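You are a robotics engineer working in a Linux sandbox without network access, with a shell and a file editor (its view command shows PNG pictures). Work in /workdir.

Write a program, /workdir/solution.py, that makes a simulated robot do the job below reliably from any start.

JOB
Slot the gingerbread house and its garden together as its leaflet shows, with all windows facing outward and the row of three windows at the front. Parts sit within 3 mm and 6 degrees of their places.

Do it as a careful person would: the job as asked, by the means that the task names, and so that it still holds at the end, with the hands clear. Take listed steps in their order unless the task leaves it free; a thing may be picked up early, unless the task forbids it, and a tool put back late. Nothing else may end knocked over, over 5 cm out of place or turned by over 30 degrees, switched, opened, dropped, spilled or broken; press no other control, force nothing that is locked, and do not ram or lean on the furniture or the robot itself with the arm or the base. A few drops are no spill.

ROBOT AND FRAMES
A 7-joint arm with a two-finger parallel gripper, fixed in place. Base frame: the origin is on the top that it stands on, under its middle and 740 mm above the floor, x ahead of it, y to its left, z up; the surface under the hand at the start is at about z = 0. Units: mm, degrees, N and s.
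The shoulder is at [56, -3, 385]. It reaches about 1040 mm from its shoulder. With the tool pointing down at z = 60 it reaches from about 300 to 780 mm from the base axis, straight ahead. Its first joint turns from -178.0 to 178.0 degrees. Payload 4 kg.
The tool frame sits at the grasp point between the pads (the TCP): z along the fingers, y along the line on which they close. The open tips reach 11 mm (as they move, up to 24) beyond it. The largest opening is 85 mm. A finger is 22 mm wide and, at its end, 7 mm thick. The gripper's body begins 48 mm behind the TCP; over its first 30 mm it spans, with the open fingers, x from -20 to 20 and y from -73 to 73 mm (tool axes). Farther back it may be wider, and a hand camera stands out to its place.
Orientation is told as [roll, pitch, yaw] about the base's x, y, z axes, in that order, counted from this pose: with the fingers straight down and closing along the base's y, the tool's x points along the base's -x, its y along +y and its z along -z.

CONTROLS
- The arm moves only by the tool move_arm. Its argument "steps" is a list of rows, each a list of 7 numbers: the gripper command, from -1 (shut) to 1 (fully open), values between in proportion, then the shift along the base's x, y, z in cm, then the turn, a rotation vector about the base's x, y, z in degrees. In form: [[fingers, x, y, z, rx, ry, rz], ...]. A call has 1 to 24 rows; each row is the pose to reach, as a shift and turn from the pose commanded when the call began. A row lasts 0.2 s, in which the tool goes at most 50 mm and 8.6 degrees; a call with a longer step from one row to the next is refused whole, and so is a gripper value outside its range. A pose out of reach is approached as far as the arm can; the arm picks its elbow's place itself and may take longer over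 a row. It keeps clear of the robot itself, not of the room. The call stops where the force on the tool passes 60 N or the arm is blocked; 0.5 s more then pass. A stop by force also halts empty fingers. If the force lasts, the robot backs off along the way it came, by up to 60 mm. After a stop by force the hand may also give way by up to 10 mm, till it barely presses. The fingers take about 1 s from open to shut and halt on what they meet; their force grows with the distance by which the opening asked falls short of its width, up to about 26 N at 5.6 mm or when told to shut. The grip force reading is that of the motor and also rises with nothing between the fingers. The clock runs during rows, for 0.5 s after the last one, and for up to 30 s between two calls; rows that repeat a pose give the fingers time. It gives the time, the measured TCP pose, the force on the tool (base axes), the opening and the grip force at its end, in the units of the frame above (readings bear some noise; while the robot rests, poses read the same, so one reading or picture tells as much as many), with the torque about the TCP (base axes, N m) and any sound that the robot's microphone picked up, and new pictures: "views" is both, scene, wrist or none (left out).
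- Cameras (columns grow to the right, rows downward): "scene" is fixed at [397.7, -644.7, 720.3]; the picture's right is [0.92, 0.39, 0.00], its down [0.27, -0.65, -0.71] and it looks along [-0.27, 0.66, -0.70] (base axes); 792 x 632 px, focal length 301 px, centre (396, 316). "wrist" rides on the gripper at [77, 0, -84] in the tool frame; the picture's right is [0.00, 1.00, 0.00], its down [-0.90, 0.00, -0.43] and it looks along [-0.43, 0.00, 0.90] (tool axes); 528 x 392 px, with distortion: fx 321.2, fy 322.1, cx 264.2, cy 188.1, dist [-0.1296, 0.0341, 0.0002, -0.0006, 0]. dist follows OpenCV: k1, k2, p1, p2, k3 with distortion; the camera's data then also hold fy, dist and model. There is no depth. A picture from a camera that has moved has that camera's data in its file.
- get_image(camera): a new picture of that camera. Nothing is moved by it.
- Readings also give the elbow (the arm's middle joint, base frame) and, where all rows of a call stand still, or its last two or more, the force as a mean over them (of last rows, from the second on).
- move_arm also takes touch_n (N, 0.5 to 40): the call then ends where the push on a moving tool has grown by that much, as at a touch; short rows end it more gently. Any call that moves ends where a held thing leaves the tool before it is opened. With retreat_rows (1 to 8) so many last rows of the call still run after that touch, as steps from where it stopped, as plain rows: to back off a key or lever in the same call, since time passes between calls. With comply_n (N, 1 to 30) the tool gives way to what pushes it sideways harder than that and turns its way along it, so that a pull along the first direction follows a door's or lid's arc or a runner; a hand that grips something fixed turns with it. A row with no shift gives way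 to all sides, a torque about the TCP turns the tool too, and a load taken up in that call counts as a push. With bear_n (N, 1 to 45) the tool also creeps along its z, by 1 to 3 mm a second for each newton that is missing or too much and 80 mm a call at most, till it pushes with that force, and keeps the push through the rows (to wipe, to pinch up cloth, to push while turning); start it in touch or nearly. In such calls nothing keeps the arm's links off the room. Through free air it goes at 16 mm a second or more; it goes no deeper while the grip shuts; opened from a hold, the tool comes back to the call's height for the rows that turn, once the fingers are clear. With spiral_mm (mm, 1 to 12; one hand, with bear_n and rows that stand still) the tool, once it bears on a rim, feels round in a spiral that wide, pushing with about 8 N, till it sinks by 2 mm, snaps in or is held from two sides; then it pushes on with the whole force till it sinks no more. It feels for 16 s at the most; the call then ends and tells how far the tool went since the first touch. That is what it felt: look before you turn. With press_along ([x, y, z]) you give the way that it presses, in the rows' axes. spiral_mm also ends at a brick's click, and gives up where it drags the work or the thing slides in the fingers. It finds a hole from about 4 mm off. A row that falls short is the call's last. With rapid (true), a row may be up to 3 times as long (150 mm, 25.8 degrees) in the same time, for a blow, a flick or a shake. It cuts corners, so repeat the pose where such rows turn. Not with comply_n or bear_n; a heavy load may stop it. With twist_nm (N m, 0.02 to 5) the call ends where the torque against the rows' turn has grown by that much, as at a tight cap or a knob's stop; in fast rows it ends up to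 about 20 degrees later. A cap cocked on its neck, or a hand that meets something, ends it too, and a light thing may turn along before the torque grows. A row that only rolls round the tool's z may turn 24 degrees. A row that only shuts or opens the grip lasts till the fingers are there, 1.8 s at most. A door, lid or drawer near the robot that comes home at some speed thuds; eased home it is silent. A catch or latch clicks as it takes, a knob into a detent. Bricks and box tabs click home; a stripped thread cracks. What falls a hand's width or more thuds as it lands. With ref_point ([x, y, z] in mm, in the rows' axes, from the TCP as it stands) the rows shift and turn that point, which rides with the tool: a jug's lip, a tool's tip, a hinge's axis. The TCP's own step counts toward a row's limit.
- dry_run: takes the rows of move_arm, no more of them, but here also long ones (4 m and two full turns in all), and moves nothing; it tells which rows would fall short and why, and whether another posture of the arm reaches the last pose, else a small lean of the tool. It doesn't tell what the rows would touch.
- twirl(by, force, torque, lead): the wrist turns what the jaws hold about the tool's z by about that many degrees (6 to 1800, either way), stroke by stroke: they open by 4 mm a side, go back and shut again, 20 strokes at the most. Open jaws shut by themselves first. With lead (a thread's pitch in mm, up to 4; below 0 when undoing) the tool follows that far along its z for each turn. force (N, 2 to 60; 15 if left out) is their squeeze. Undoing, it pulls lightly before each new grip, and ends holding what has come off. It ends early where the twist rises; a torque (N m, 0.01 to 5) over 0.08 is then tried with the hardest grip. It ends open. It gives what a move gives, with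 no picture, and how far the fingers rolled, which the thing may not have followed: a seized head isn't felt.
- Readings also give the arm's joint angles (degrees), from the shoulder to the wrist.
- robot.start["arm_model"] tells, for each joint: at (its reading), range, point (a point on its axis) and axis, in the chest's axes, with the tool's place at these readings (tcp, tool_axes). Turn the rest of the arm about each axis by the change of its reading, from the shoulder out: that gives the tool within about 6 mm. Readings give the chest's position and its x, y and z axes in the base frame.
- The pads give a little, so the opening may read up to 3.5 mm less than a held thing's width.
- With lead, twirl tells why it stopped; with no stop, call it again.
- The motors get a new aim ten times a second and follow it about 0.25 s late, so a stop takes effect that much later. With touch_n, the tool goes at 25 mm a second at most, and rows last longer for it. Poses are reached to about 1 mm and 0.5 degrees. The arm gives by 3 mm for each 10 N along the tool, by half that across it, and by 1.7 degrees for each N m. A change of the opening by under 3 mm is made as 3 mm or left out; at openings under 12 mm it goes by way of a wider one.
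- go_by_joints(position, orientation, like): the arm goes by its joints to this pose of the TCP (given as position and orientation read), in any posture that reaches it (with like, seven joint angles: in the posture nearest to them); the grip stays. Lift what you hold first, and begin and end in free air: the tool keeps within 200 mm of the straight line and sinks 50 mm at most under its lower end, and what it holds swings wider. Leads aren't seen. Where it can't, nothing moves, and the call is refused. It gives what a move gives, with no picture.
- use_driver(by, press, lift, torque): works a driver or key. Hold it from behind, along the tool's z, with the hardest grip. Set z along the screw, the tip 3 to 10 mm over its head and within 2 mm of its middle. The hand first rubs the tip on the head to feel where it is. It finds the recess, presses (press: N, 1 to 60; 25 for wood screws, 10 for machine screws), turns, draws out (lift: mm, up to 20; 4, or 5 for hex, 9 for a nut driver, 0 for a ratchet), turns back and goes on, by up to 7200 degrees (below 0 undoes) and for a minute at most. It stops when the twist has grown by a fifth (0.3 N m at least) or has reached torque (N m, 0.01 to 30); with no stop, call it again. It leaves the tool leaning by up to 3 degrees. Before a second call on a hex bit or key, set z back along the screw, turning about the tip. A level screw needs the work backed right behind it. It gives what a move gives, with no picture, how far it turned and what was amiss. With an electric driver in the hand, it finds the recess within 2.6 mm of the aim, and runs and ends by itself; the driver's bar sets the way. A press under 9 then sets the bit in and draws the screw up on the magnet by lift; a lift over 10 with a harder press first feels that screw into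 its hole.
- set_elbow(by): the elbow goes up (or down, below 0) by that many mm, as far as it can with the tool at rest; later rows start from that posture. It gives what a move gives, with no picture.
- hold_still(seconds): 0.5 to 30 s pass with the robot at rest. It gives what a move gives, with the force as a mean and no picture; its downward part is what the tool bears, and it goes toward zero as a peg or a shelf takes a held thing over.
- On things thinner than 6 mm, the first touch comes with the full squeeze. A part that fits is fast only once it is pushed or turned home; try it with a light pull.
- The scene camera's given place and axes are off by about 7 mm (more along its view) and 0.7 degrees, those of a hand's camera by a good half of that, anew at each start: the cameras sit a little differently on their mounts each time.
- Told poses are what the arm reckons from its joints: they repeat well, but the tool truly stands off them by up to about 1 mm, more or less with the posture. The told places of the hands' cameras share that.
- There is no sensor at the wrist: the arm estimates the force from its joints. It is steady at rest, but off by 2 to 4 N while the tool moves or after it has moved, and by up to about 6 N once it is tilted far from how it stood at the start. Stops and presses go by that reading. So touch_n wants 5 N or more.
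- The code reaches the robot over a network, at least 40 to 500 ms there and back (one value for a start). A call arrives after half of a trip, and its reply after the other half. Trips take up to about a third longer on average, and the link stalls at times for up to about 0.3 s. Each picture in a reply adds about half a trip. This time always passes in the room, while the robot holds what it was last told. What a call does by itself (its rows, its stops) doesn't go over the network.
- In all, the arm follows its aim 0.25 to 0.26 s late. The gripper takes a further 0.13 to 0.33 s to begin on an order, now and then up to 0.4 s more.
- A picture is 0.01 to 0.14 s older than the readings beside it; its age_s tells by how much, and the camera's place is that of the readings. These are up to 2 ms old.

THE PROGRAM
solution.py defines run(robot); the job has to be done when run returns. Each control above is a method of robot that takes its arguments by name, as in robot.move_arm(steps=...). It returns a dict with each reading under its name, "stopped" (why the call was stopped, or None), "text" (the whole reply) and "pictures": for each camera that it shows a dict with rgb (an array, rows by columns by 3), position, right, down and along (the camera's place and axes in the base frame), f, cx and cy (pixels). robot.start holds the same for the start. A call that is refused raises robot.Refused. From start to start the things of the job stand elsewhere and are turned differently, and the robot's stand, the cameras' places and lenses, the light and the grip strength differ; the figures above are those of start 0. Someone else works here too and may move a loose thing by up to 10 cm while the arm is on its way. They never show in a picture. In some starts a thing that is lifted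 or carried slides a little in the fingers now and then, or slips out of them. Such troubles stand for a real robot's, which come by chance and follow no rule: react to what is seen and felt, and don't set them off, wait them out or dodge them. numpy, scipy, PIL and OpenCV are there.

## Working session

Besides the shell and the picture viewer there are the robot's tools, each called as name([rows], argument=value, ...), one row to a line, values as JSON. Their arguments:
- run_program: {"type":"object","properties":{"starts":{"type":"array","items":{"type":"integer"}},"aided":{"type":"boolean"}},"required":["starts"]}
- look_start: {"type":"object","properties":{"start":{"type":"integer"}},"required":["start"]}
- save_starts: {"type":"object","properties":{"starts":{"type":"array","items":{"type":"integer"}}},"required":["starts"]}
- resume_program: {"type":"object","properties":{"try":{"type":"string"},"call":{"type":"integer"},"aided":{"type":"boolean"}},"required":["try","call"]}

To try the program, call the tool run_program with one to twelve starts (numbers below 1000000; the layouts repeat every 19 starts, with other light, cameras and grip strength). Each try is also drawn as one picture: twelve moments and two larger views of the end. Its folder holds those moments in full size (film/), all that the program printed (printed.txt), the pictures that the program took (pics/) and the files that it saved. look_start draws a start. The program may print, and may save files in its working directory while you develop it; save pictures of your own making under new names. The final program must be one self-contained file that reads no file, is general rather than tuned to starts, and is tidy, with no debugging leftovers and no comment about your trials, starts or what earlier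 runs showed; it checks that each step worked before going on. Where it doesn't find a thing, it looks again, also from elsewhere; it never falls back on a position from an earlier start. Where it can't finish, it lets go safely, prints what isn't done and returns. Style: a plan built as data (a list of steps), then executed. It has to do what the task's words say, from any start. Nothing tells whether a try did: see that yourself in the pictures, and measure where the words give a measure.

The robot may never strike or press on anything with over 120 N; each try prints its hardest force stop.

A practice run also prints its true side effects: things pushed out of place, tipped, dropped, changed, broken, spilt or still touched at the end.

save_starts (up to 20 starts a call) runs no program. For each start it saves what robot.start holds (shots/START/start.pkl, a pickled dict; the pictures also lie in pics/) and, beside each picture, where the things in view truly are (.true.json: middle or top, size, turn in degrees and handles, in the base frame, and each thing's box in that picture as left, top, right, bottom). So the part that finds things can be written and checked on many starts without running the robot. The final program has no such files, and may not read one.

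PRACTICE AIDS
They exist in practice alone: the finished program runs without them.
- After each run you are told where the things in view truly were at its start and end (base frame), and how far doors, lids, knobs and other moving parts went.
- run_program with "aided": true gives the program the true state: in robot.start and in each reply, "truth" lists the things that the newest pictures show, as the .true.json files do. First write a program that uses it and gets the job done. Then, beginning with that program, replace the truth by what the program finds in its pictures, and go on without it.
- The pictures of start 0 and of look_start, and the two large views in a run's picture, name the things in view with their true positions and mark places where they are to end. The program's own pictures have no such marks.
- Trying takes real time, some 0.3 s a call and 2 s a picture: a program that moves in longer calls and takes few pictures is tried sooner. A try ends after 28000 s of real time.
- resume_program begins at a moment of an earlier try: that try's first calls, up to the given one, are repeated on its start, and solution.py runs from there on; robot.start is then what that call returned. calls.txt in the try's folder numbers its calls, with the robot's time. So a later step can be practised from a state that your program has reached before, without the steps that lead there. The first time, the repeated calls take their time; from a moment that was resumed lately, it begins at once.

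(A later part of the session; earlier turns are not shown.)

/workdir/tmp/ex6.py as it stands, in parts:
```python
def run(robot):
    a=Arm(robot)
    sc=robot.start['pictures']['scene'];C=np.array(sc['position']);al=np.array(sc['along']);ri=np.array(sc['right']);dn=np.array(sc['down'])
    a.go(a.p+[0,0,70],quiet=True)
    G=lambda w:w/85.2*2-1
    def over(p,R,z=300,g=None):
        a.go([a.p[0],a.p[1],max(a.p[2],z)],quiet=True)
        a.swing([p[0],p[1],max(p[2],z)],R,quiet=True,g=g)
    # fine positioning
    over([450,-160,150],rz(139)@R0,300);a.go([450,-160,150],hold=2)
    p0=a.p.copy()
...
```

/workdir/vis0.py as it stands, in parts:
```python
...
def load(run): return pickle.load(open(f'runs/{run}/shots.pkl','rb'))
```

View /workdir/tmp/m1.png

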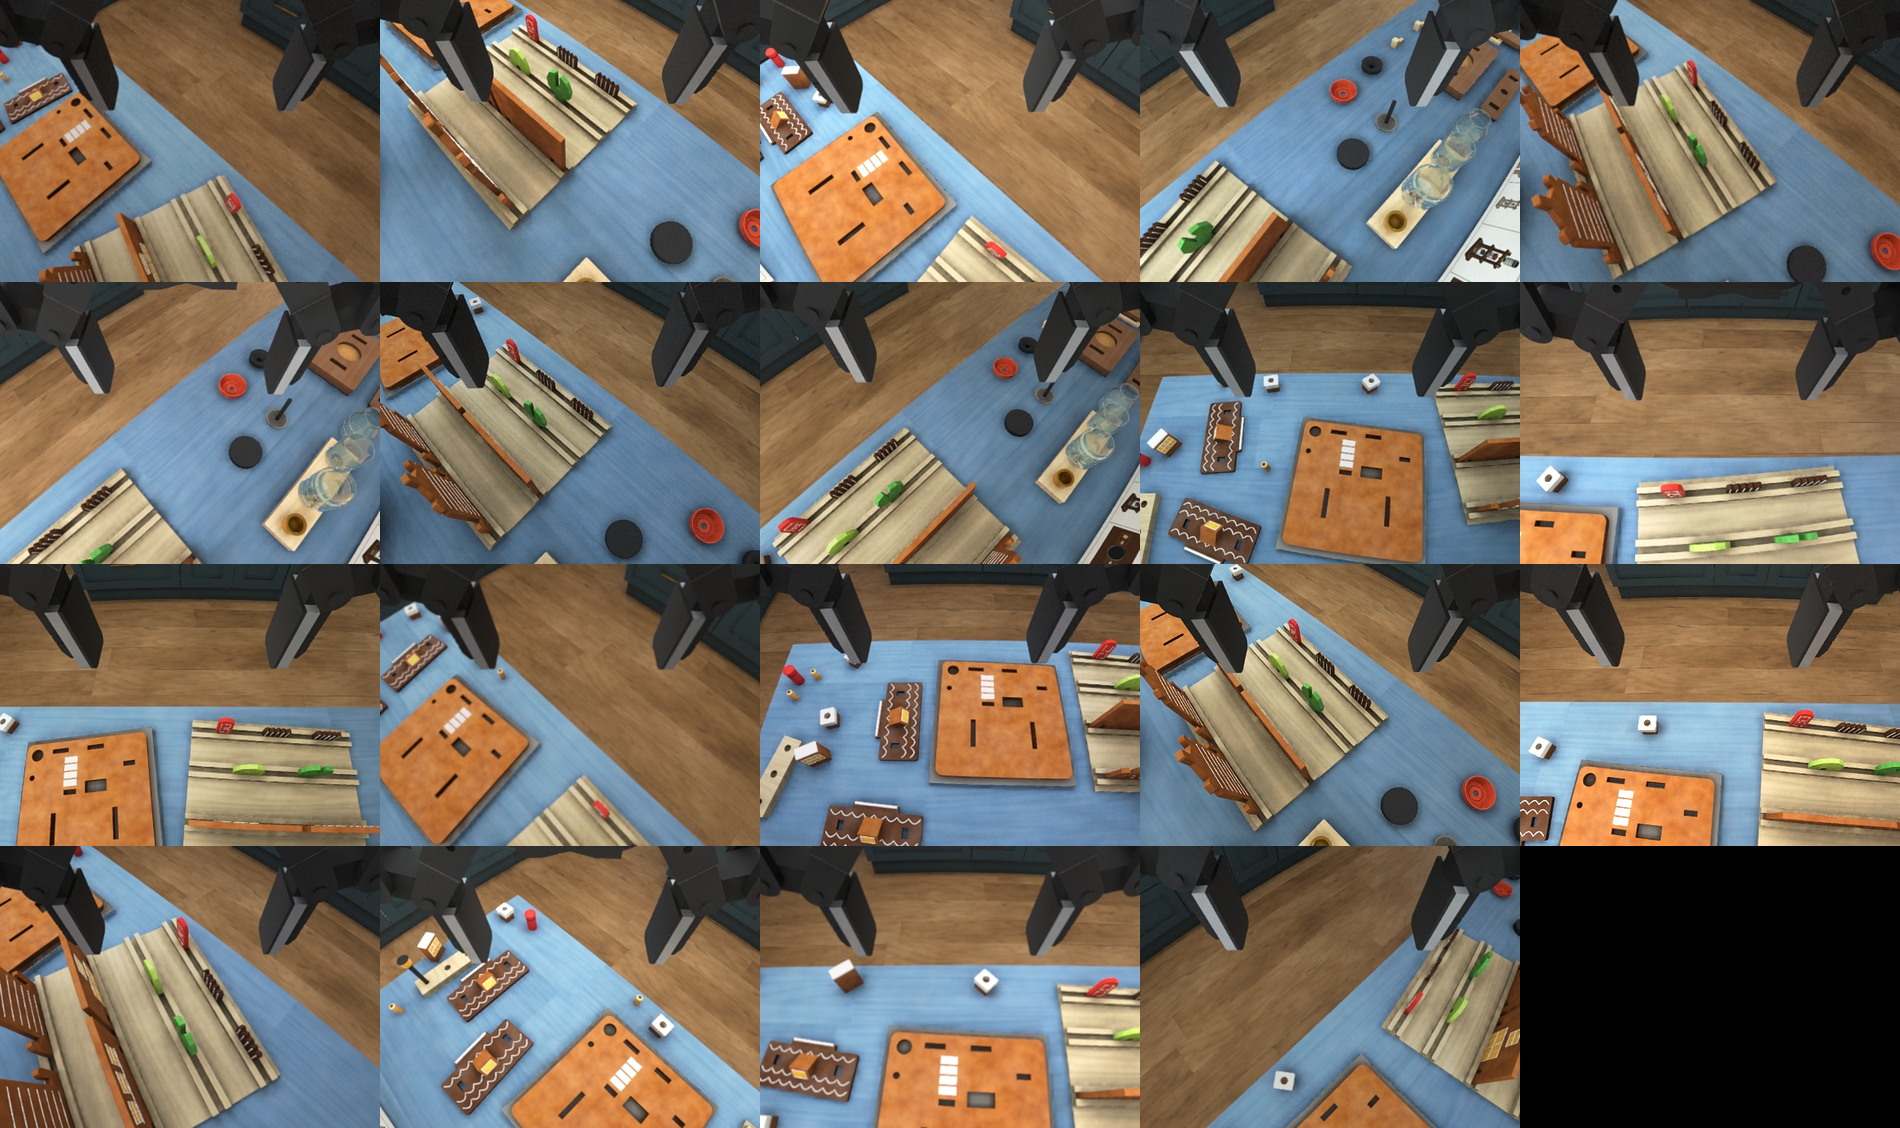

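```bash
mkdir -p /workdir/src; cd /workdir; cat > src/a_frames.py <<'E'
"""Slot the gingerbread house and its garden together as the leaflet shows.

Every part has a 3-D model. The models are fitted to the hand camera's pictures to find the parts,
to see how a part sits in the fingers, and to line it up with its slot. PLAN lists the steps.
Lengths are in mm and angles in degrees; a pose is a 4 x 4 matrix.
"""
from dataclasses import dataclass, field
from itertools import product

import cv2
import numpy as np
from scipy.ndimage import gaussian_filter1d
from scipy.optimize import least_squares
from scipy.spatial.transform import Rotation

# ---------------------------------------------------------------- poses

X, Y, Z = np.eye(3)


def shift(*offset):
    pose = np.eye(4)
    pose[:3, 3] = np.ravel(offset)
    return pose


def turn(vector):
    pose = np.eye(4)
    pose[:3, :3] = Rotation.from_rotvec(np.array(vector, float), degrees=True).as_matrix()
    return pose


def frame(origin, x, z):
    pose = shift(origin)
    pose[:3, :3] = np.column_stack([x, np.cross(z, x), z])
    return pose


def motion(six):
    return shift(six[:3]) @ turn(six[3:])


def six_of(pose):
    return np.r_[pose[:3, 3], Rotation.from_matrix(pose[:3, :3]).as_rotvec(degrees=True)]


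def inv(pose):
    return np.linalg.inv(pose)


def apply(pose, points):
    return np.asarray(points, float) @ pose[:3, :3].T + pose[:3, 3]


def unit(vectors):
    return vectors / np.maximum(np.linalg.norm(vectors, axis=-1, keepdims=True), 1e-9)


def norm(vectors):
    return np.linalg.norm(vectors, axis=-1)


def heading(vector):
    return np.degrees(np.arctan2(vector[1], vector[0]))


def angle(a, b):
    return np.degrees(np.arccos(np.clip(unit(a) @ unit(b), -1, 1)))


def blend(a, b, share):
    """The pose that lies this share of the way from a to b."""
    return a @ motion(six_of(inv(a) @ b) * share)


E
cat > src/b_shapes.py <<'E'
# ---------------------------------------------------------------- shapes

# Colours as ranges of hue (degrees), saturation and value.
COLOURS = dict(
    ginger=((15, 33), (.55, 1), (.12, 1)),
    chocolate=((0, 28), (.25, .68), (.04, .62)),
    icing=((-180, 180), (0, .17), (.45, 1)),
    pane=((35, 56), (.2, 1), (.35, 1)),
    amber=((33, 56), (.55, 1), (.25, 1)),
    red=((-14, 8), (.5, 1), (.12, 1)),
    fir=((100, 150), (.35, 1), (.08, 1)),
    lime=((62, 98), (.35, 1), (.15, 1)),
    wafer=((30, 58), (.3, .8), (.25, 1)),
    black=((-180, 180), (0, .45), (0, .33)),
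    dull=((-180, 180), (0, .5), (0, .7)),
    wood=((30, 62), (.12, .42), (.3, 1)),
)
COLOUR_INDEX = {name: i for i, name in enumerate(COLOURS)}
UNKNOWN = len(COLOURS)
UPRIGHT = turn(90 * X)


def oblong(x0, x1, y0, y1, radius=0):
    """An anticlockwise outline, with rounded corners if asked."""
    corners = [(x1, y1), (x0, y1), (x0, y0), (x1, y0)]
    if not radius:
        return np.array(corners, float)
    inward = [(-1, -1), (1, -1), (1, 1), (-1, 1)]
    arcs = np.radians(np.linspace(0, 90, 5) + 90 * np.arange(4)[:, None])
    rims = np.stack([np.cos(arcs), np.sin(arcs)], -1)
    return (np.array(corners)[:, None] + radius * (np.array(inward)[:, None] + rims)).reshape(-1, 2)


def centred(width, depth, radius=0, x=0, y=0):
    return oblong(x - width / 2, x + width / 2, y - depth / 2, y + depth / 2, radius)


def circle(diameter, x=0, y=0):
    around = np.linspace(0, 2 * np.pi, 32, endpoint=False)
    return np.c_[np.cos(around), np.sin(around)] * diameter / 2 + [x, y]


def mirrored(half):
    """A whole outline from its right half, given from the bottom up."""
    return np.array(half + [(-x, y) for x, y in half[::-1] if x], float)


def at_height(outline, z):
    return np.c_[outline, np.full(len(outline), z)]


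def band(low, high, colour):
    return [([np.array([low[i - 1], low[i], high[i], high[i - 1]])], colour) for i in range(len(low))]


def slab(outline, z0, z1, colour, holes=()):
    """The faces of an outline drawn out along z. A face is its loops and its colour."""
    loops = [outline] + [hole[::-1] for hole in holes]
    faces = [([at_height(loop, z1) for loop in loops], colour), ([at_height(loop, z0)[::-1] for loop in loops], colour)]
    for loop in loops:
        faces += band(at_height(loop, z0), at_height(loop, z1), colour)
    return faces


def loft(*levels):
    """The faces over a row of (outline, z, colour up to the next level)."""
    rings = [at_height(outline, z) for outline, z, _ in levels]
    faces = [([rings[0][::-1]], levels[0][2]), ([rings[-1]], levels[-1][2])]
    for low, high, level in zip(rings, rings[1:], levels):
        faces += band(low, high, level[2])
    return faces


def lathe(*levels):
    return loft(*[(circle(diameter), z, colour) for diameter, z, colour in levels])


def patch(outline, z, colour):
    return [([at_height(outline, z)], colour)]


def moved(pose, faces):
    return [([apply(pose, loop) for loop in loops], colour) for loops, colour in faces]


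def plate(half, colour, trim=()):
    """An upright plate, 8 thick, with its trim towards -y."""
    return moved(UPRIGHT, slab(mirrored(half), -4, 4, colour) + list(trim))


def window(x0, x1, z0, z1, face=4):
    return slab(oblong(x0, x1, z0, z1), face, face + .6, 'pane')


class Shape:
    """Flat coloured faces, with points strewn along their edges and over their surface."""

    def __init__(self, faces):
        self.colour = np.array([COLOUR_INDEX[colour] for _, colour in faces])
        outer = [loops[0] for loops, _ in faces]
        twice_area = np.array([np.cross(loop, np.roll(loop, -1, 0)).sum(0) for loop in outer])
        self.normal, self.area = unit(twice_area), norm(twice_area) / 2
        self.origin = np.array([loop.mean(0) for loop in outer])
        first = unit(np.array([loop[1] - loop[0] for loop in outer]))
        self.axes = np.stack([first, np.cross(self.normal, first)], 1)
        self.sides = np.zeros((len(faces), max(sum(map(len, loops)) for loops, _ in faces), 2, 2), 'f4')
        edges = {}
        for f, (loops, _) in enumerate(faces):
            ends = np.concatenate([np.stack([loop, np.roll(loop, -1, 0)], 1) for loop in loops])
            self.sides[f, :len(ends)] = (ends - self.origin[f]) @ self.axes[f].T
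            for a, b in np.round(ends, 3):
                edges.setdefault((tuple(b), tuple(a)), [None, None])[1] = f
                edges.setdefault((tuple(a), tuple(b)), [None, None])[0] = f
        self.extent = np.abs(self.sides).max((1, 2))
        corners = np.concatenate(outer)
        self.low, self.high = corners.min(0), corners.max(0)
        self.middle, self.radius = (self.low + self.high) / 2, norm(self.high - self.low) / 2
        self._strew_edges([(a, b, f, f if g is None else g) for (a, b), (f, g) in edges.items()
                           if f is not None and (g is None or a < b)])
        self._strew_surface()

    def _strew_edges(self, edges):
        a, b = np.array([e[0] for e in edges]), np.array([e[1] for e in edges])
        counts = np.ceil(norm(b - a) / max(1, self.radius / 100)).astype(int)
        self.edge = np.repeat(np.arange(len(edges)), counts)
        share = np.concatenate([(np.arange(n) + .5) / n for n in counts])
        self.step = ((b - a) / counts[:, None])[self.edge]
        self.point = a[self.edge] + share[:, None] * (b - a)[self.edge]
        self.beside = np.array([e[2:] for e in edges])[self.edge]
        self.rank = np.arange(len(share)) * .618034 % 1

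    def _strew_surface(self):
        random = np.random.default_rng(0)
        chance = self.extent.prod(1)
        face = random.choice(len(chance), 3000, p=chance / chance.sum())
        flat = random.uniform(-1, 1, (len(face), 2)) * self.extent[face]
        inside = self._encloses(face, flat)
        face, flat = face[inside], flat[inside]
        points = self.origin[face] + np.einsum('nk,nkj->nj', flat, self.axes[face])
        bare = self.trace(points + 500 * self.normal[face], -self.normal[face])[1] == face
        self.spot, self.spot_face = points[bare], face[bare]
        self.cloud = np.r_[self.point[self.rank < .3], self.spot[:int(self.area.sum() / 60)]]

    def _encloses(self, face, flat):
        (x0, y0), (x1, y1) = (self.sides[face] - flat[:, None, None].astype('f4')).transpose(2, 3, 0, 1)
        return (((y0 > 0) != (y1 > 0)) & ((x0 * y1 > x1 * y0) == (y1 > y0))).sum(1) % 2 == 1

    def trace(self, eye, rays):
        """How far each ray goes (in its own lengths) and which face it meets, or inf and -1."""
        eye = np.atleast_2d(eye)
        slope = rays @ self.normal.T
        reach = ((self.origin * self.normal).sum(1) - eye @ self.normal.T) / np.minimum(slope, -1e-9)
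        u, v = [eye @ axis.T - (self.origin * axis).sum(1) + reach * (rays @ axis.T) for axis in self.axes.swapaxes(0, 1)]
        ray, face = np.nonzero((slope < 0) & (reach > 0) & (abs(u) <= self.extent[:, 0]) & (abs(v) <= self.extent[:, 1]))
        inside = self._encloses(face, np.c_[u[ray, face], v[ray, face]])
        order = np.argsort(-reach[ray, face][inside])
        ray, face = ray[inside][order], face[inside][order]
        distance, met = np.full(len(rays), np.inf), np.full(len(rays), -1)
        distance[ray], met[ray] = reach[ray, face], face
        return distance, met


BASE_TOP = 24
SLOPE = 38


def base_shape():
    holes = [centred(9, 51, x=-54, y=39), centred(9, 51, x=54, y=39), centred(39, 21, x=-21, y=-25.5),
             centred(23, 9, x=26, y=-19.5), centred(21, 9, x=-82, y=-59), centred(31, 9, x=-20, y=-97),
             centred(31, 9, x=48, y=-97), circle(10, 100, -51), circle(23, 94, -93)]
    faces = slab(centred(232, 230, 10), 12, BASE_TOP, 'ginger', holes) + slab(centred(254, 254), 0, 12, 'dull')
    for y in (-36.5, -50.5, -64.5, -78.5):
        faces += slab(centred(24, 11, x=26, y=y), BASE_TOP, BASE_TOP + 1, 'icing')
    return Shape(faces)


def gable_shape():
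    half = [(24, 0), (25, 1), (25, 11.5), (66, 11.5), (66, 55), (62, 61.3), (55.5, 61.3), (52.5, 58), (52.5, 36.5),
            (43.5, 36.5), (43.5, 129.2), (36, 135), (42.5, 143.3), (31.8, 151.7), (25.3, 143.5), (6, 158.5), (6, 178),
            (5, 179)]
    return Shape(plate(half, 'ginger'))


def wall_shape(windows):
    half = [(47.3, 0), (49.3, 2), (49.3, 25), (58.7, 25), (58.7, 2), (60.7, 0), (74, 0), (74, 109)]
    return Shape(plate(half, 'ginger', [face for bounds in windows for face in window(*bounds)]))


def roof_shape():
    outline = oblong(-80, 80, -40, 30.5, 3)
    outline = np.r_[outline[:5], [(38.5, 30.5), (38.5, 40), (-38.5, 40), (-38.5, 30.5)], outline[5:]]
    faces = slab(outline, 0, 7, 'chocolate', [oblong(x - 5, x + 5, -6, 9.5) for x in (-54, 54)])
    faces += slab(oblong(-36, 36, 37, 41), 7, 9.5, 'icing')
    faces += moved(frame((0, 0, 0), Y, X), slab(np.array([(-19.5, 7), (18.5, 7), (-5.1, 25.4)]), -16, 16, 'ginger'))
    return Shape(faces + moved(shift(0, -19.5, 7) @ turn((90 - SLOPE) * X), window(-12, 12, 4, 20, 0)))


def stack_shape():
    cap = centred(27, 31, 2)
    return Shape(slab(centred(24, 28, 2), 0, 18, 'ginger') + slab(cap, 18, 29, 'icing', [circle(13)]))


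def bay_shape():
    body = centred(38, 20, 1.5)
    faces = loft((centred(36, 18, .5), 0, 'ginger'), (body, 1, 'ginger'), (body, 53, 'icing'), (body, 56, 'icing'))
    return Shape(faces + moved(UPRIGHT, window(-15, 15, 20, 48, 10)))


def door_shape():
    return Shape(plate([(10, 0), (11, 1), (11, 11.5), (14, 11.5), (14, 57.3), (10.2, 64), (4, 67.5)], 'red',
                       [face for z0, z1 in ((17, 33.5), (40.3, 56.5)) for face in
                        slab(oblong(-8.3, 8.3, z0, z1), 4, 4.8, 'icing', [oblong(-6.9, 6.9, z0 + 1.4, z1 - 1.4)])]))


def railing_shape():
    half = [(14, 0), (15, 1), (15, 11.5), (25, 11.5), (25, 33), (20, 38), (15, 33), (10, 38), (5, 33), (0, 38)]
    return Shape(plate(half, 'chocolate', [face for x in range(-20, 21, 10) for face in
                                           slab(oblong(x - .8, x + .8, 12.5, 35), -5, 5, 'icing')]))


def leaflet_shape():
    return Shape(moved(turn(60 * X), slab(oblong(-210, 210, 0, 297), -2, 0, 'icing')))


SHAPES = dict(
    base=base_shape(), gable=gable_shape(), roof=roof_shape(), stack=stack_shape(), bay=bay_shape(),
    door=door_shape(), railing=railing_shape(), leaflet=leaflet_shape(),
    front_wall=wall_shape([(x - 11.5, x + 11.5, 69, 98) for x in (-32, 0, 32)]),
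    back_wall=wall_shape([(-14, 14, 70, 97), (-31.5, 31.5, 4, 56)]),
    trunk=Shape(plate([(9, 0), (10, 1), (10, 23.7), (25.2, 33.7), (27, 52), (19, 69), (6.3, 75.5), (4.5, 73.5),
                       (4.5, 43)], 'fir')),
    crown=Shape(plate([(4.5, 20), (4.5, 2), (6.5, 0), (18, 0), (26, 12), (27, 28), (19, 47), (6, 58)], 'lime')),
    pot=Shape(lathe((9, 0, 'wafer'), (12, 1.5, 'wafer'), (12, 28.5, 'wafer'), (9.5, 30, 'wafer'))
              + patch(circle(7), 30.1, 'chocolate')),
    pillar_box=Shape(lathe((19, 0, 'red'), (22, 1.5, 'red'), (22, 36, 'black'), (22, 39, 'red'), (22, 44, 'red'),
                           (24, 45, 'red'), (24, 48, 'red'), (8, 52, 'red'))),
    lamp=Shape(lathe((7, 0, 'black'), (9, 1, 'black'), (9, 72, 'amber'), (15, 75, 'amber'), (18, 90, 'black'),
                     (21, 91, 'black'), (2, 100, 'black'))),
)


def fingertip(width):
    """How far the tips reach beyond the TCP at this opening."""
    return np.sqrt(57 ** 2 - (width / 2 - 5.2) ** 2) - 32.7


def hand_boxes(width):
    """The hand as boxes in the tool frame: x0, x1, y0, y1, z0, z1. The first two are the pads."""
    tip, y = fingertip(width), width / 2
    finger = [(-11, 11, y, y + 7.5, tip - 37.5, tip), (-8, 8, y + 7, y + 15, tip - 37.5, tip - 5),
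              (-16, 16, y, y + 33, tip - 53, tip - 36), (-20, 20, min(y, 18), y + 45 - .3 * y, tip - 72, tip - 52),
              (-20, 20, 0, 64 + .28 * y, -100, -48)]
    boxes = [box for x0, x1, y0, y1, z0, z1 in finger for box in ((x0, x1, y0, y1, z0, z1), (x0, x1, -y1, -y0, z0, z1))]
    return np.array(boxes + [(-40, 40, -40, 40, -200, -96), (-58, -28, -20, 20, -125, -80), (38, 100, -15, 15, -120, -80),
                             (35, 88, -47, 47, -178, -128)], float)


E
cat > src/c_vision.py <<'E'
# ---------------------------------------------------------------- vision

def colour_maps(rgb):
    """For each colour, how well each pixel agrees with it (0 to 1)."""
    hue, saturation, value = cv2.cvtColor(cv2.GaussianBlur(rgb, (0, 0), .6), cv2.COLOR_RGB2HSV).transpose(2, 0, 1)
    maps = []
    for hues, saturations, values in COLOURS.values():
        off = abs((hue - np.mean(hues) + 180) % 360 - 180) - (hues[1] - hues[0]) / 2
        error = (np.maximum(off, 0) / (3 + .6 / (saturation * value + .02))) ** 2
        error += ((saturation - np.clip(saturation, *saturations)) / .07) ** 2
        error += ((value - np.clip(value, *values)) / .07) ** 2
        maps.append(np.exp(-error / 2))
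    return np.array(maps, 'f2')


class View:
    """A picture from the hand's camera, with the tool's pose and the fingers as they were."""

    def __init__(self, reply, mount):
        picture = reply['pictures']['wrist']
        self.rgb = np.ascontiguousarray(picture['rgb'][..., :3], 'f4') / 255
        self.size = np.array(self.rgb.shape[1::-1])
        self.lens = np.array([[picture['f'], 0, picture['cx']], [0, picture['fy'], picture['cy']], [0, 0, 1]], float)
        self.distortion = np.array(picture['dist'], float)
        self.told = shift(picture['position'])
        self.told[:3, :3] = Rotation.from_matrix(np.c_[picture['right'], picture['down'], picture['along']]).as_matrix()
        self.camera = self.told @ mount
        self.tool = self.told @ inv(CAMERA_ON_TOOL)
        self.maps = colour_maps(self.rgb)
        self.free = self._free_of_fingers(reply['width'])

    def _free_of_fingers(self, width):
        free = np.zeros(self.rgb.shape[:2], 'u1')
        free[4:-4, 4:-4] = 1
        for box in hand_boxes(width)[:8]:
            corners = apply(self.tool, list(product(*box.reshape(3, 2))))
            pairs = np.linspace(corners[:, None], corners[None], 4).reshape(-1, 3)
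            cv2.fillConvexPoly(free, cv2.convexHull(np.round(self.project(pairs)).astype('i4')), 0)
        return free > 0

    def project(self, points):
        local = (points - self.camera[:3, 3]) @ self.camera[:3, :3]
        flat = local[..., :2] / np.maximum(local[..., 2:], 1e-3)
        square = np.minimum((flat ** 2).sum(-1, keepdims=True), 2)
        k1, k2, p1, p2, k3 = self.distortion
        flat = flat * (1 + square * (k1 + square * (k2 + square * k3)) + 2 * np.clip(flat, -2, 2) @ [[p2], [p1]])
        return (flat + square * [p2, p1]) * np.diag(self.lens)[:2] + self.lens[:2, 2]

    def rays(self, pixels):
        flat = cv2.undistortPoints(np.array(pixels, float).reshape(-1, 1, 2), self.lens, self.distortion)[:, 0]
        return unit(np.c_[flat, np.ones(len(flat))]) @ self.camera[:3, :3].T

    def cell(self, pixels):
        columns_rows = np.clip(np.round(pixels), 0, self.size - 1).astype(int)
        return columns_rows[..., 1], columns_rows[..., 0]

    def shows(self, pixels):
        return self.free[self.cell(pixels)]

    def agreement(self, colour, pixels):
        return self.maps[(colour, *self.cell(pixels))].astype('f4')

    def trace(self, rays, scene):
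        """What the rays would meet among the (shape, pose) pairs: distance, which pair, colour and normal."""
        eye, count = self.camera[:3, 3], len(rays)
        distance, which, colour, normal = np.full(count, np.inf), np.full(count, -1), np.full(count, UNKNOWN), 0 * rays
        for i, (shape, pose) in enumerate(scene):
            near = np.flatnonzero(norm(np.cross(rays, apply(pose, shape.middle) - eye)) < shape.radius)
            if len(near):
                reach, face = shape.trace(apply(inv(pose), eye), rays[near] @ pose[:3, :3])
                first = reach < distance[near]
                near, face = near[first], face[first]
                distance[near], which[near], colour[near] = reach[first], i, shape.colour[face]
                normal[near] = shape.normal[face] @ pose[:3, :3].T
        return distance, which, colour, normal


@dataclass
class Fit:
    pose: np.ndarray
    edges: float = 0            # share of the edges due in the pictures that are there
    colours: float = 0          # share of the surface that has its colour
    count: int = 0              # edge points due in the pictures
    spread: np.ndarray = None   # covariance of the pose, in the thing's own axes

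    @property
    def quality(self):
        return self.edges * self.colours * min(1, self.count / 12)


def due_edges(view, shape, pose, others, floor):
    """Edge points that the picture should show: index, pixel, direction across, colours and tilts of both sides."""
    eye = view.camera[:3, 3]
    facing = ((apply(inv(pose), eye) - shape.origin) * shape.normal).sum(1)[shape.beside] > 0
    normals, colours = shape.normal[shape.beside] @ pose[:3, :3].T, shape.colour[shape.beside]
    marked = (normals.prod(1).sum(1) < .85) | (colours[:, 0] != colours[:, 1]) | (shape.beside[:, 0] == shape.beside[:, 1])
    points = apply(pose, shape.point)
    pixels = view.project(points)
    along = view.project(apply(pose, shape.point + shape.step)) - pixels
    index = np.flatnonzero(facing.any(1) & (marked | ~facing.all(1)) & (shape.rank < norm(along) / 3)
                           & view.shows(pixels) & (points[:, 2] > floor))
    index = index[np.argsort(shape.rank[index] / norm(along[index]))[:700]]
    if not len(index):
        return None
    pixels, across = pixels[index], unit(along[index]) @ [[0, -1], [1, 0]]
    sides = pixels + 1.3 * np.array([across, -across])
    rays = np.r_[unit(points[index] - eye), view.rays(sides)]
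    distance, _, colour, normal = [a.reshape(3, len(index), *a.shape[1:]) for a in view.trace(rays, [(shape, pose)] + others)]
    colour, normal = colour[1:], normal[1:]
    own = (colour == colours[index].T) & ((normal * normals[index].swapaxes(0, 1)).sum(2) > .9)
    crease = facing[index].all(1) & (shape.beside[index, 0] != shape.beside[index, 1])
    plain = np.where(crease, own.all(0), ((colour == colours[index].T) & facing[index].T).any(0))
    contrast = (colour[0] != colour[1]) | (normal.prod(0).sum(1) < .85)
    keep = plain & contrast & (distance[0] > norm(points[index] - eye) - .4) & view.shows(sides).all(0)
    return (index[keep], pixels[keep], across[keep], colour[:, keep], normal[:, keep, 2]) if keep.any() else None


def find_edges(view, pixels, across, colour, upward, span):
    """The best few steps in the picture across each edge point: their offsets and how well they fit."""
    offsets = np.arange(-span - 2, span + 2.1, .5)
    line = pixels[:, None] + offsets[:, None] * across[:, None]
    lanes = [(line + k * (across @ [[0, 1], [-1, 0]])[:, None]).astype('f4') for k in (-.8, .8)]
    profile = np.mean([cv2.remap(view.rgb, lane, None, cv2.INTER_CUBIC, borderMode=cv2.BORDER_REPLICATE) for lane in lanes], 0)
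    gradient = gaussian_filter1d(profile, 1.4, axis=1, order=1, mode='nearest') * 2 * 255
    strength = norm(gradient)
    before, here, after = strength[:, 3:-5], strength[:, 4:-4], strength[:, 5:-3]
    line, weight = line[:, 4:-4], here ** 2 / (here ** 2 + 8 ** 2) * (here > before) * (here >= after)
    for side, sign in ((0, 1), (1, -1)):
        known = (colour[side] != UNKNOWN)[:, None]
        expected = np.minimum(colour[side], colour[1 - side]) if not known.all() else colour[side]
        expected = np.where(known, colour[side][:, None], expected[:, None])
        agreement = np.max([view.agreement(expected, line + sign * k * across[:, None]) for k in (1.5, 3)], 0)
        weight *= np.where(known, .06 + .94 * agreement, 1 - .6 * agreement)
    brighter = gradient[:, 4:-4].sum(2) * np.where(colour[0] == colour[1], np.round(upward[0] - upward[1]), 0)[:, None]
    weight *= np.where(brighter < 0, .15, 1) * (.4 + .6 * here / (here.max(1, keepdims=True) + 1e-6)) * view.shows(line)
    peak = offsets[4:-4] + .25 * np.clip((before - after) / np.minimum(before - 2 * here + after, -1e-6), -1, 1)
    best = np.argsort(-weight, 1)[:, :3]
    return np.take_along_axis(peak, best, 1), np.take_along_axis(weight, best, 1)


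def colour_share(views, shape, pose, others, floor):
    shares = []
    for view in views:
        eye, points = view.camera[:3, 3], apply(pose, shape.spot[:600])
        pixels = view.project(points)
        distance = view.trace(unit(points - eye), [(shape, pose)] + others)[0]
        seen = view.shows(pixels) & (abs(distance - norm(points - eye)) < .1) & (points[:, 2] > floor)
        shares += list(view.agreement(shape.colour[shape.spot_face[:600][seen]], pixels[seen]))
    return float(np.mean(shares)) if len(shares) > 3 else 0


def fit(views, shape, start, spread, others=(), floor=-np.inf, spans=(8, 3), prior=None):
    """Move a shape till its edges lie on those in the pictures.

    spread is how far it may be from the prior pose (or the start): six deviations or a covariance, in its own axes.
    """
    others, pose = list(others), start
    prior = start if prior is None else prior
    stiffness = np.linalg.inv(np.diag(np.square(spread)) if np.ndim(spread) == 1 else spread)
    for span in spans:
        found = []
        for view in views:
            due = due_edges(view, shape, pose, others, floor)
            if due:
                index, pixels, across = due[:3]
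                slopes = np.array([((view.project(apply(pose @ motion(d), shape.point[index])) - pixels) * across).sum(1)
                                   for d in np.eye(6) * .01]).T / .01
                scale = view.lens[0, 0] / norm(apply(pose, shape.point[index]) - view.camera[:3, 3])
                shared = np.bincount(shape.edge[index])[shape.edge[index]] / 2 + .5
                variance = .2 ** 2 + shared * (.1 ** 2 + (.08 * scale) ** 2)
                found.append((slopes, variance, due[3][0] != due[3][1], *find_edges(view, *due[1:], span)))
        if not found:
            return Fit(start)
        slopes, variance, bold, offsets, weights = [np.concatenate(column) for column in zip(*found)]
        pull, step = stiffness @ six_of(inv(pose) @ prior), np.zeros(6)
        for width in np.geomspace(span / 2, .5, 14):
            miss = offsets - (slopes @ step)[:, None]
            belief = weights / (1 + (miss / width) ** 2 / 3) ** 3
            belief /= belief.sum(1, keepdims=True) + .06
            information = slopes.T @ (slopes * (belief.sum(1) / variance)[:, None]) + stiffness
            step = np.linalg.solve(information, slopes.T @ ((belief * offsets).sum(1) / variance) + pull)
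        pose = pose @ motion(step)
    there = np.minimum(1, 3 * (weights * (abs(offsets - (slopes @ step)[:, None]) < 1.2)).max(1))
    return Fit(pose, float(np.average(there, weights=.3 + bold)), colour_share(views, shape, pose, others, floor),
               len(there), np.linalg.inv(information))


E
cat > src/d0.py <<'E'
TOOL_DOWN = turn(180 * Y)
CAMERA_ON_TOOL = frame((77, 0, -84), Y, unit(np.array([-.43, 0, .9])))
E
python - <<'E'
import sys,pickle,numpy as np,time
t=time.time()
exec(''.join(open(f'src/{n}.py').read() for n in ('a_frames','b_shapes','c_vision','d0')))
print(time.time()-t,{k:(len(s.colour),len(s.point),len(s.spot),len(s.cloud)) for k,s in SHAPES.items()})
np.set_printoptions(precision=3,suppress=True)
for run in ('005_start1','010_start20','011_start39'):
  S=pickle.load(open(f'runs/{run}/shots.pkl','rb'))
  o=[]
  for s in S:
    v=View(s,np.eye(4));T=shift(s['position']);T[:3,:3]=Rotation.from_euler('xyz',s['orientation'],degrees=True).as_matrix();T=T@TOOL_DOWN
    o.append(six_of(inv(T)@v.tool))
  print(np.mean(o,0),np.std(o,0))
print(S[0]['pictures']['wrist']['position'],S[0]['pictures']['wrist']['along'])
E
```

```text
0.5789966583251953 {'base': (144, 4260, 1501, 2779), 'gable': (38, 1610, 1157, 1063), 'roof': (51, 2176, 1722, 1210), 'stack': (76, 1500, 1909, 558), 'bay': (68, 1856, 2323, 716), 'door': (36, 992, 1443, 401), 'railing': (51, 1248, 1442, 497), 'leaflet': (6, 1120, 3000, 3336), 'front_wall': (36, 1990, 889, 1270), 'back_wall': (30, 2042, 871, 1352), 'trunk': (20, 722, 1597, 335), 'crown': (18, 586, 1894, 282), 'pot': (99, 1248, 2788, 397), 'pillar_box': (226, 2592, 2783, 847), 'lamp': (194, 3872, 2607, 1221)}Traceback (most recent call last):
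  File "<stdin>", line 10, in <module>
  File "<string>", line 352, in __init__
KeyError: 'wrist'
```

```bash
cd /workdir; cat > dv.py <<'E'
import sys,pickle,numpy as np,time,json,os
np.set_printoptions(precision=2,suppress=True,linewidth=160)
exec(compile(''.join(open(f'/workdir/src/{n}.py').read() for n in ('a_frames','b_shapes','c_vision','d0')),'all','exec'))
def load(run): return pickle.load(open(f'/workdir/runs/{run}/shots.pkl','rb'))
def P(x,y,z,yaw): return shift(x,y,z)@turn(yaw*Z)
def show(T): return np.r_[T[:3,3],Rotation.from_matrix(T[:3,:3]).as_euler('xyz',degrees=True)]
def draw(view,items,others=(),floor=-1e9,sc=3,crop=True,size=None):
    im=cv2.resize((np.clip(view.rgb,0,1)**.8*255).astype('u1'),None,fx=sc,fy=sc,interpolation=cv2.INTER_CUBIC);allp=[]
    for shape,pose in items:
        d=due_edges(view,shape,pose,list(others)+[i for i in items if i[1] is not pose],floor)
        if not d: continue
        off,w=find_edges(view,*d[1:],3);ok=(w*(abs(off)<1.2)).max(1)>.2
        for p,k in zip(d[1],ok): cv2.circle(im,tuple(np.round(((p+.5)*sc-.5)*8).astype(int)),10,(0,255,0) if k else (255,0,255),-1,cv2.LINE_AA,3)
        allp+=list(d[1])
    if crop and allp:
        a=np.array(allp);c=(a.min(0)+a.max(0))/2;h=(a.max(0)-a.min(0)).max()/2+12
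        im=cv2.getRectSubPix(im,(int(2*h*sc),)*2,tuple(c*sc))
    if size: im=cv2.resize(im,(size,size) if crop else (size,int(size*392/528)),interpolation=cv2.INTER_AREA if im.shape[1]>size else cv2.INTER_CUBIC)
    return im[::-1,::-1]
def sheet(ims,out,cols=3):
    h=max(i.shape[0] for i in ims);w=max(i.shape[1] for i in ims);o=np.zeros((h*((len(ims)+cols-1)//cols),w*cols,3),'u1')
    for k,i in enumerate(ims): o[k//cols*h:k//cols*h+i.shape[0],k%cols*w:k%cols*w+i.shape[1]]=i
    cv2.imwrite(out,o[...,::-1])
E
python - <<'E'
exec(open('dv.py').read())
np.set_printoptions(precision=3)
for run in ('005_start1','010_start20','011_start39'):
  o=[]
  for s in load(run):
    if 'wrist' not in s['pictures']: continue
    v=View(s,np.eye(4));T=shift(s['position']);T[:3,:3]=Rotation.from_euler('xyz',s['orientation'],degrees=True).as_matrix();T=T@TOOL_DOWN
    o.append(six_of(inv(T)@v.tool))
  print(np.mean(o,0),np.std(o,0))
S=load('005_start1');M=motion(np.load('tmp/he5.npy'));ims=[]
for i in range(12):
    t=time.time();v=View(S[i],M);t1=time.time()
    f=fit([v],SHAPES['base'],P(455,-161,0,50),[5,5,5,2,2,5],spans=(12,5,3))
    print(i,show(f.pose),round(f.edges,2),round(f.colours,2),f.count,np.sqrt(np.diag(f.spread)),round(t1-t,2),round(time.time()-t1,2))
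    if i in(0,3,5,8):ims.append(draw(v,[(SHAPES['base'],f.pose)],crop=False,size=950))
sheet(ims,'tmp/m1.png',2)
E
```

```text
[-0.539 -0.055 -0.068 -0.033  0.046  0.088] [0.366 0.58  0.294 0.05  0.046 0.033]
[-1.986 -0.255  3.284 -0.029  0.124 -0.009] [0.24  0.305 0.077 0.05  0.026 0.028]
[-0.629 -0.099 -0.286 -0.05   0.015  0.069] [0.227 0.568 0.206 0.036 0.059 0.02 ]
0 [ 452.343 -158.657   -0.831   -0.279    0.057   49.167] 0.9 0.99 622 [0.028 0.026 0.067 0.05  0.05  0.019] 0.15 0.07
1 [ 452.207 -158.685   -0.621   -0.091    0.055   49.214] 0.87 0.99 644 [0.025 0.023 0.067 0.049 0.052 0.017] 0.16 0.07
2 [ 452.141 -158.431   -0.787   -0.472    0.002   49.205] 0.9 0.98 606 [0.025 0.027 0.064 0.051 0.053 0.018] 0.15 0.06
3 [ 452.199 -158.643   -0.85    -0.307    0.001   49.258] 0.86 0.98 636 [0.026 0.032 0.066 0.05  0.048 0.02 ] 0.14 0.06
4 [ 452.293 -158.491   -0.019    0.132   -0.326   49.224] 0.86 0.99 598 [0.025 0.021 0.067 0.049 0.051 0.017] 0.14 0.07
5 [ 452.014 -159.135    0.003    0.028    0.166   49.183] 0.78 0.98 586 [0.021 0.02  0.059 0.046 0.039 0.013] 0.14 0.07
6 [ 452.269 -158.875    0.172   -0.165    0.406   49.209] 0.75 0.97 609 [0.025 0.023 0.057 0.057 0.045 0.023] 0.14 0.06
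7 [ 452.526 -158.749   -0.206   -0.21    -0.124   49.14 ] 0.78 0.99 621 [0.025 0.023 0.054 0.06  0.042 0.024] 0.13 0.06
8 [ 452.325 -158.147   -0.182    0.097   -0.161   49.236] 0.81 0.98 613 [0.024 0.02  0.054 0.045 0.045 0.017] 0.12 0.06
9 [ 452.448 -158.383    0.109   -0.085    0.109   49.154] 0.75 0.99 631 [0.024 0.019 0.077 0.041 0.052 0.015] 0.13 0.06
10 [ 452.497 -158.1     -0.7      0.003   -0.112   49.196] 0.78 0.98 627 [0.024 0.037 0.07  0.044 0.054 0.025] 0.14 0.07
11 [ 452.455 -158.49    -0.308   -0.186   -0.122   49.163] 0.84 1.0 583 [0.026 0.028 0.049 0.054 0.042 0.023] 0.14 0.06
```

```bash
cd /workdir; python - <<'E'
exec(open('dv.py').read())
for run in ('005_start1','011_start39'):
  for s in load(run)[:22]:
    if 'wrist' not in s['pictures']: continue
    v=View(s,np.eye(4));T=shift(s['position']);T[:3,:3]=Rotation.from_euler('xyz',s['orientation'],degrees=True).as_matrix();T=T@TOOL_DOWN
    print(s['position'],s['orientation'],six_of(inv(T)@v.tool),v.tool[:3,3]-T[:3,3],s['pictures']['wrist']['age_s'])
E
```

```text
[453.2, -159.9, 217.9] [-0.1, 15.3, 48.9] [-0.32  0.73 -0.02 -0.08  0.14  0.04] [-0.34  0.72 -0.07] 0.108
[454.2, -160.0, 217.8] [0.1, 15.5, 139.2] [-0.71 -0.13 -0.56 -0.08  0.04  0.07] [-0.54  0.64  0.35] 0.089
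[454.0, -159.6, 218.0] [0.1, 15.5, -131.1] [ 0.12 -1.12 -0.03  0.03  0.02  0.06] [-0.78  0.82  0.06] 0.107
[454.1, -159.2, 218.3] [0.0, 15.6, -70.1] [ 0.57 -0.49 -0.03  0.01  0.01  0.14] [-0.65  0.34  0.18] 0.105
[442.3, -222.7, 85.3] [-0.2, 15.7, 138.9] [-0.93 -0.06 -0.3  -0.12  0.06  0.08] [-0.69  0.69  0.04] 0.087
[514.2, -139.4, 85.1] [0.2, 15.6, 139.0] [-0.92  0.01 -0.2  -0.04  0.04  0.09] [-0.71  0.61 -0.05] 0.098
[431.0, -67.5, 84.8] [0.1, 15.6, 139.0] [-0.91 -0.09 -0.4  -0.13  0.06  0.09] [-0.69  0.71  0.14] 0.108
[358.5, -149.9, 85.2] [0.1, 15.6, 139.0] [-0.74 -0.07 -0.48 -0.09  0.02  0.11] [-0.58  0.61  0.27] 0.085
[474.7, -219.9, 85.2] [0.0, 15.5, 49.1] [-0.01  0.68  0.09 -0.1   0.07  0.1 ] [-0.52  0.43 -0.09] 0.098
[546.9, -136.4, 85.2] [0.0, 15.5, 49.1] [-0.31  0.67 -0.09 -0.07  0.09  0.1 ] [-0.29  0.68  0.  ] 0.088
[463.7, -65.4, 85.4] [0.0, 15.5, 49.1] [-0.49  1.   -0.26 -0.04  0.06  0.13] [-0.4   1.06  0.12] 0.088
[391.3, -147.6, 85.0] [0.0, 15.4, 49.1] [-0.1   0.89 -0.26 -0.07  0.16  0.1 ] [-0.56  0.71  0.22] 0.106
[225.4, -535.8, 72.8] [0.0, -34.0, 136.8] [-0.46 -0.55  0.17  0.    0.05  0.09] [0.02 0.73 0.12] 0.105
[363.6, -389.3, 87.8] [0.0, -34.0, 136.8] [-0.52 -0.33  0.38  0.02  0.02  0.11] [-0.24  0.68 -0.02] 0.105
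[205.5, -452.8, 106.2] [-0.1, -29.3, 137.0] [-0.75 -0.27  0.35 -0.03  0.04  0.07] [-0.42  0.76  0.06] 0.082
[280.0, -373.1, 96.4] [-0.1, -29.3, 137.0] [-0.59 -0.24  0.05 -0.05  0.05  0.07] [-0.23  0.54  0.24] 0.083
[146.6, -433.0, 148.7] [-0.1, -29.3, 137.0] [-0.82 -0.11  0.13 -0.01  0.02  0.09] [-0.49  0.61  0.29] 0.107
[256.0, -316.7, 149.6] [-0.1, -29.3, 137.1] [-0.52 -0.39  0.51  0.02  0.01  0.14] [-0.25  0.76 -0.19] 0.097
[88.2, -374.2, 198.1] [-0.4, -39.3, 137.3] [-0.49 -0.43  0.15  0.02  0.09  0.12] [-0.05  0.64  0.2 ] 0.108
[195.8, -261.3, 198.3] [-0.4, -39.3, 137.3] [-0.61 -0.12  0.35 -0.03  0.08  0.09] [-0.42  0.56  0.11] 0.085
[163.7, -343.7, 322.5] [0.0, 15.7, 136.8] [-0.96 -0.24 -0.37 -0.03 -0.    0.02] [-0.58  0.88  0.1 ] 0.079
[254.8, -425.2, 194.2] [0.0, 15.7, 136.8] [-1.08  0.16 -0.51 -0.03 -0.    0.04] [-0.97  0.69  0.2 ] 0.101
[145.7, -214.8, 159.8] [0.0, -0.2, 47.0] [-0.3   0.58 -0.21 -0.04  0.12  0.03] [-0.22  0.62  0.21] 0.099
[145.7, -214.7, 159.4] [0.0, -0.2, 47.0] [-0.32  0.56 -0.13 -0.05  0.1   0.05] [-0.19  0.62  0.13] 0.103
[216.1, -279.3, 104.8] [0.0, -0.2, 47.0] [-0.4   0.73 -0.53 -0.03  0.1   0.06] [-0.26  0.79  0.53] 0.091
[216.3, -279.0, 104.3] [-0.1, -0.2, 46.8] [-0.3   0.75 -0.36 -0.12  0.08  0.05] [-0.35  0.73  0.36] 0.09
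[350.0, -376.9, 72.1] [-0.1, 0.1, 46.9] [-0.37  0.73  0.03 -0.1   0.07  0.08] [-0.28  0.77 -0.03] 0.097
[350.1, -376.8, 71.9] [-0.1, 0.1, 46.9] [-0.3   0.69  0.02 -0.1   0.07  0.06] [-0.3   0.69 -0.03] 0.099
[280.8, -450.0, 44.4] [0.0, 0.0, 136.9] [-1.   -0.6  -0.07 -0.03 -0.05  0.09] [-0.32  1.13  0.07] 0.085
[280.9, -450.1, 44.6] [0.0, 0.0, 136.9] [-0.98 -0.59  0.05 -0.02 -0.03  0.08] [-0.31  1.1  -0.05] 0.08
[188.6, -438.3, 61.8] [0.0, 0.0, 136.9] [-0.73 -0.63 -0.62 -0.03 -0.01  0.07] [-0.1   0.96  0.62] 0.103
[189.0, -438.1, 62.0] [-0.1, 0.0, 137.0] [-0.68 -0.7  -0.64 -0.07 -0.03  0.11] [-0.02  0.98  0.64] 0.087
[263.8, -358.3, 44.6] [0.0, 0.0, 137.0] [-0.8  -0.55 -0.31  0.03 -0.01  0.09] [-0.21  0.95  0.31] 0.096
[263.6, -358.4, 45.0] [-0.1, 0.0, 137.0] [-0.76 -0.47 -0.34 -0.05 -0.03  0.07] [-0.23  0.86  0.34] 0.097
[714.2, 140.4, 50.4] [-0.1, -0.1, 109.9] [-0.71 -0.28 -0.29 -0.07  0.03  0.1 ] [0.02 0.76 0.29] 0.102
[714.4, 140.3, 49.9] [-0.1, 0.0, 109.9] [-0.72 -0.15 -0.28 -0.06 -0.06  0.06] [-0.11  0.73  0.28] 0.076
[573.2, 60.9, 34.4] [0.2, 0.2, 134.9] [-0.78 -0.26 -0.32  0.01 -0.06  0.04] [-0.37  0.74  0.32] 0.093
[573.1, 60.6, 34.0] [0.0, 0.0, 134.9] [-0.75 -0.35 -0.54 -0.06 -0.03  0.07] [-0.28  0.78  0.54] 0.095
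[607.3, -41.1, 45.1] [0.0, 0.1, 139.8] [-0.76 -0.47 -0.27 -0.03 -0.01  0.07] [-0.27  0.85  0.27] 0.095
[607.8, -40.8, 45.2] [-0.2, 0.1, 139.8] [-0.65 -0.76 -0.34 -0.06  0.02  0.05] [-0.01  1.    0.35] 0.092
```

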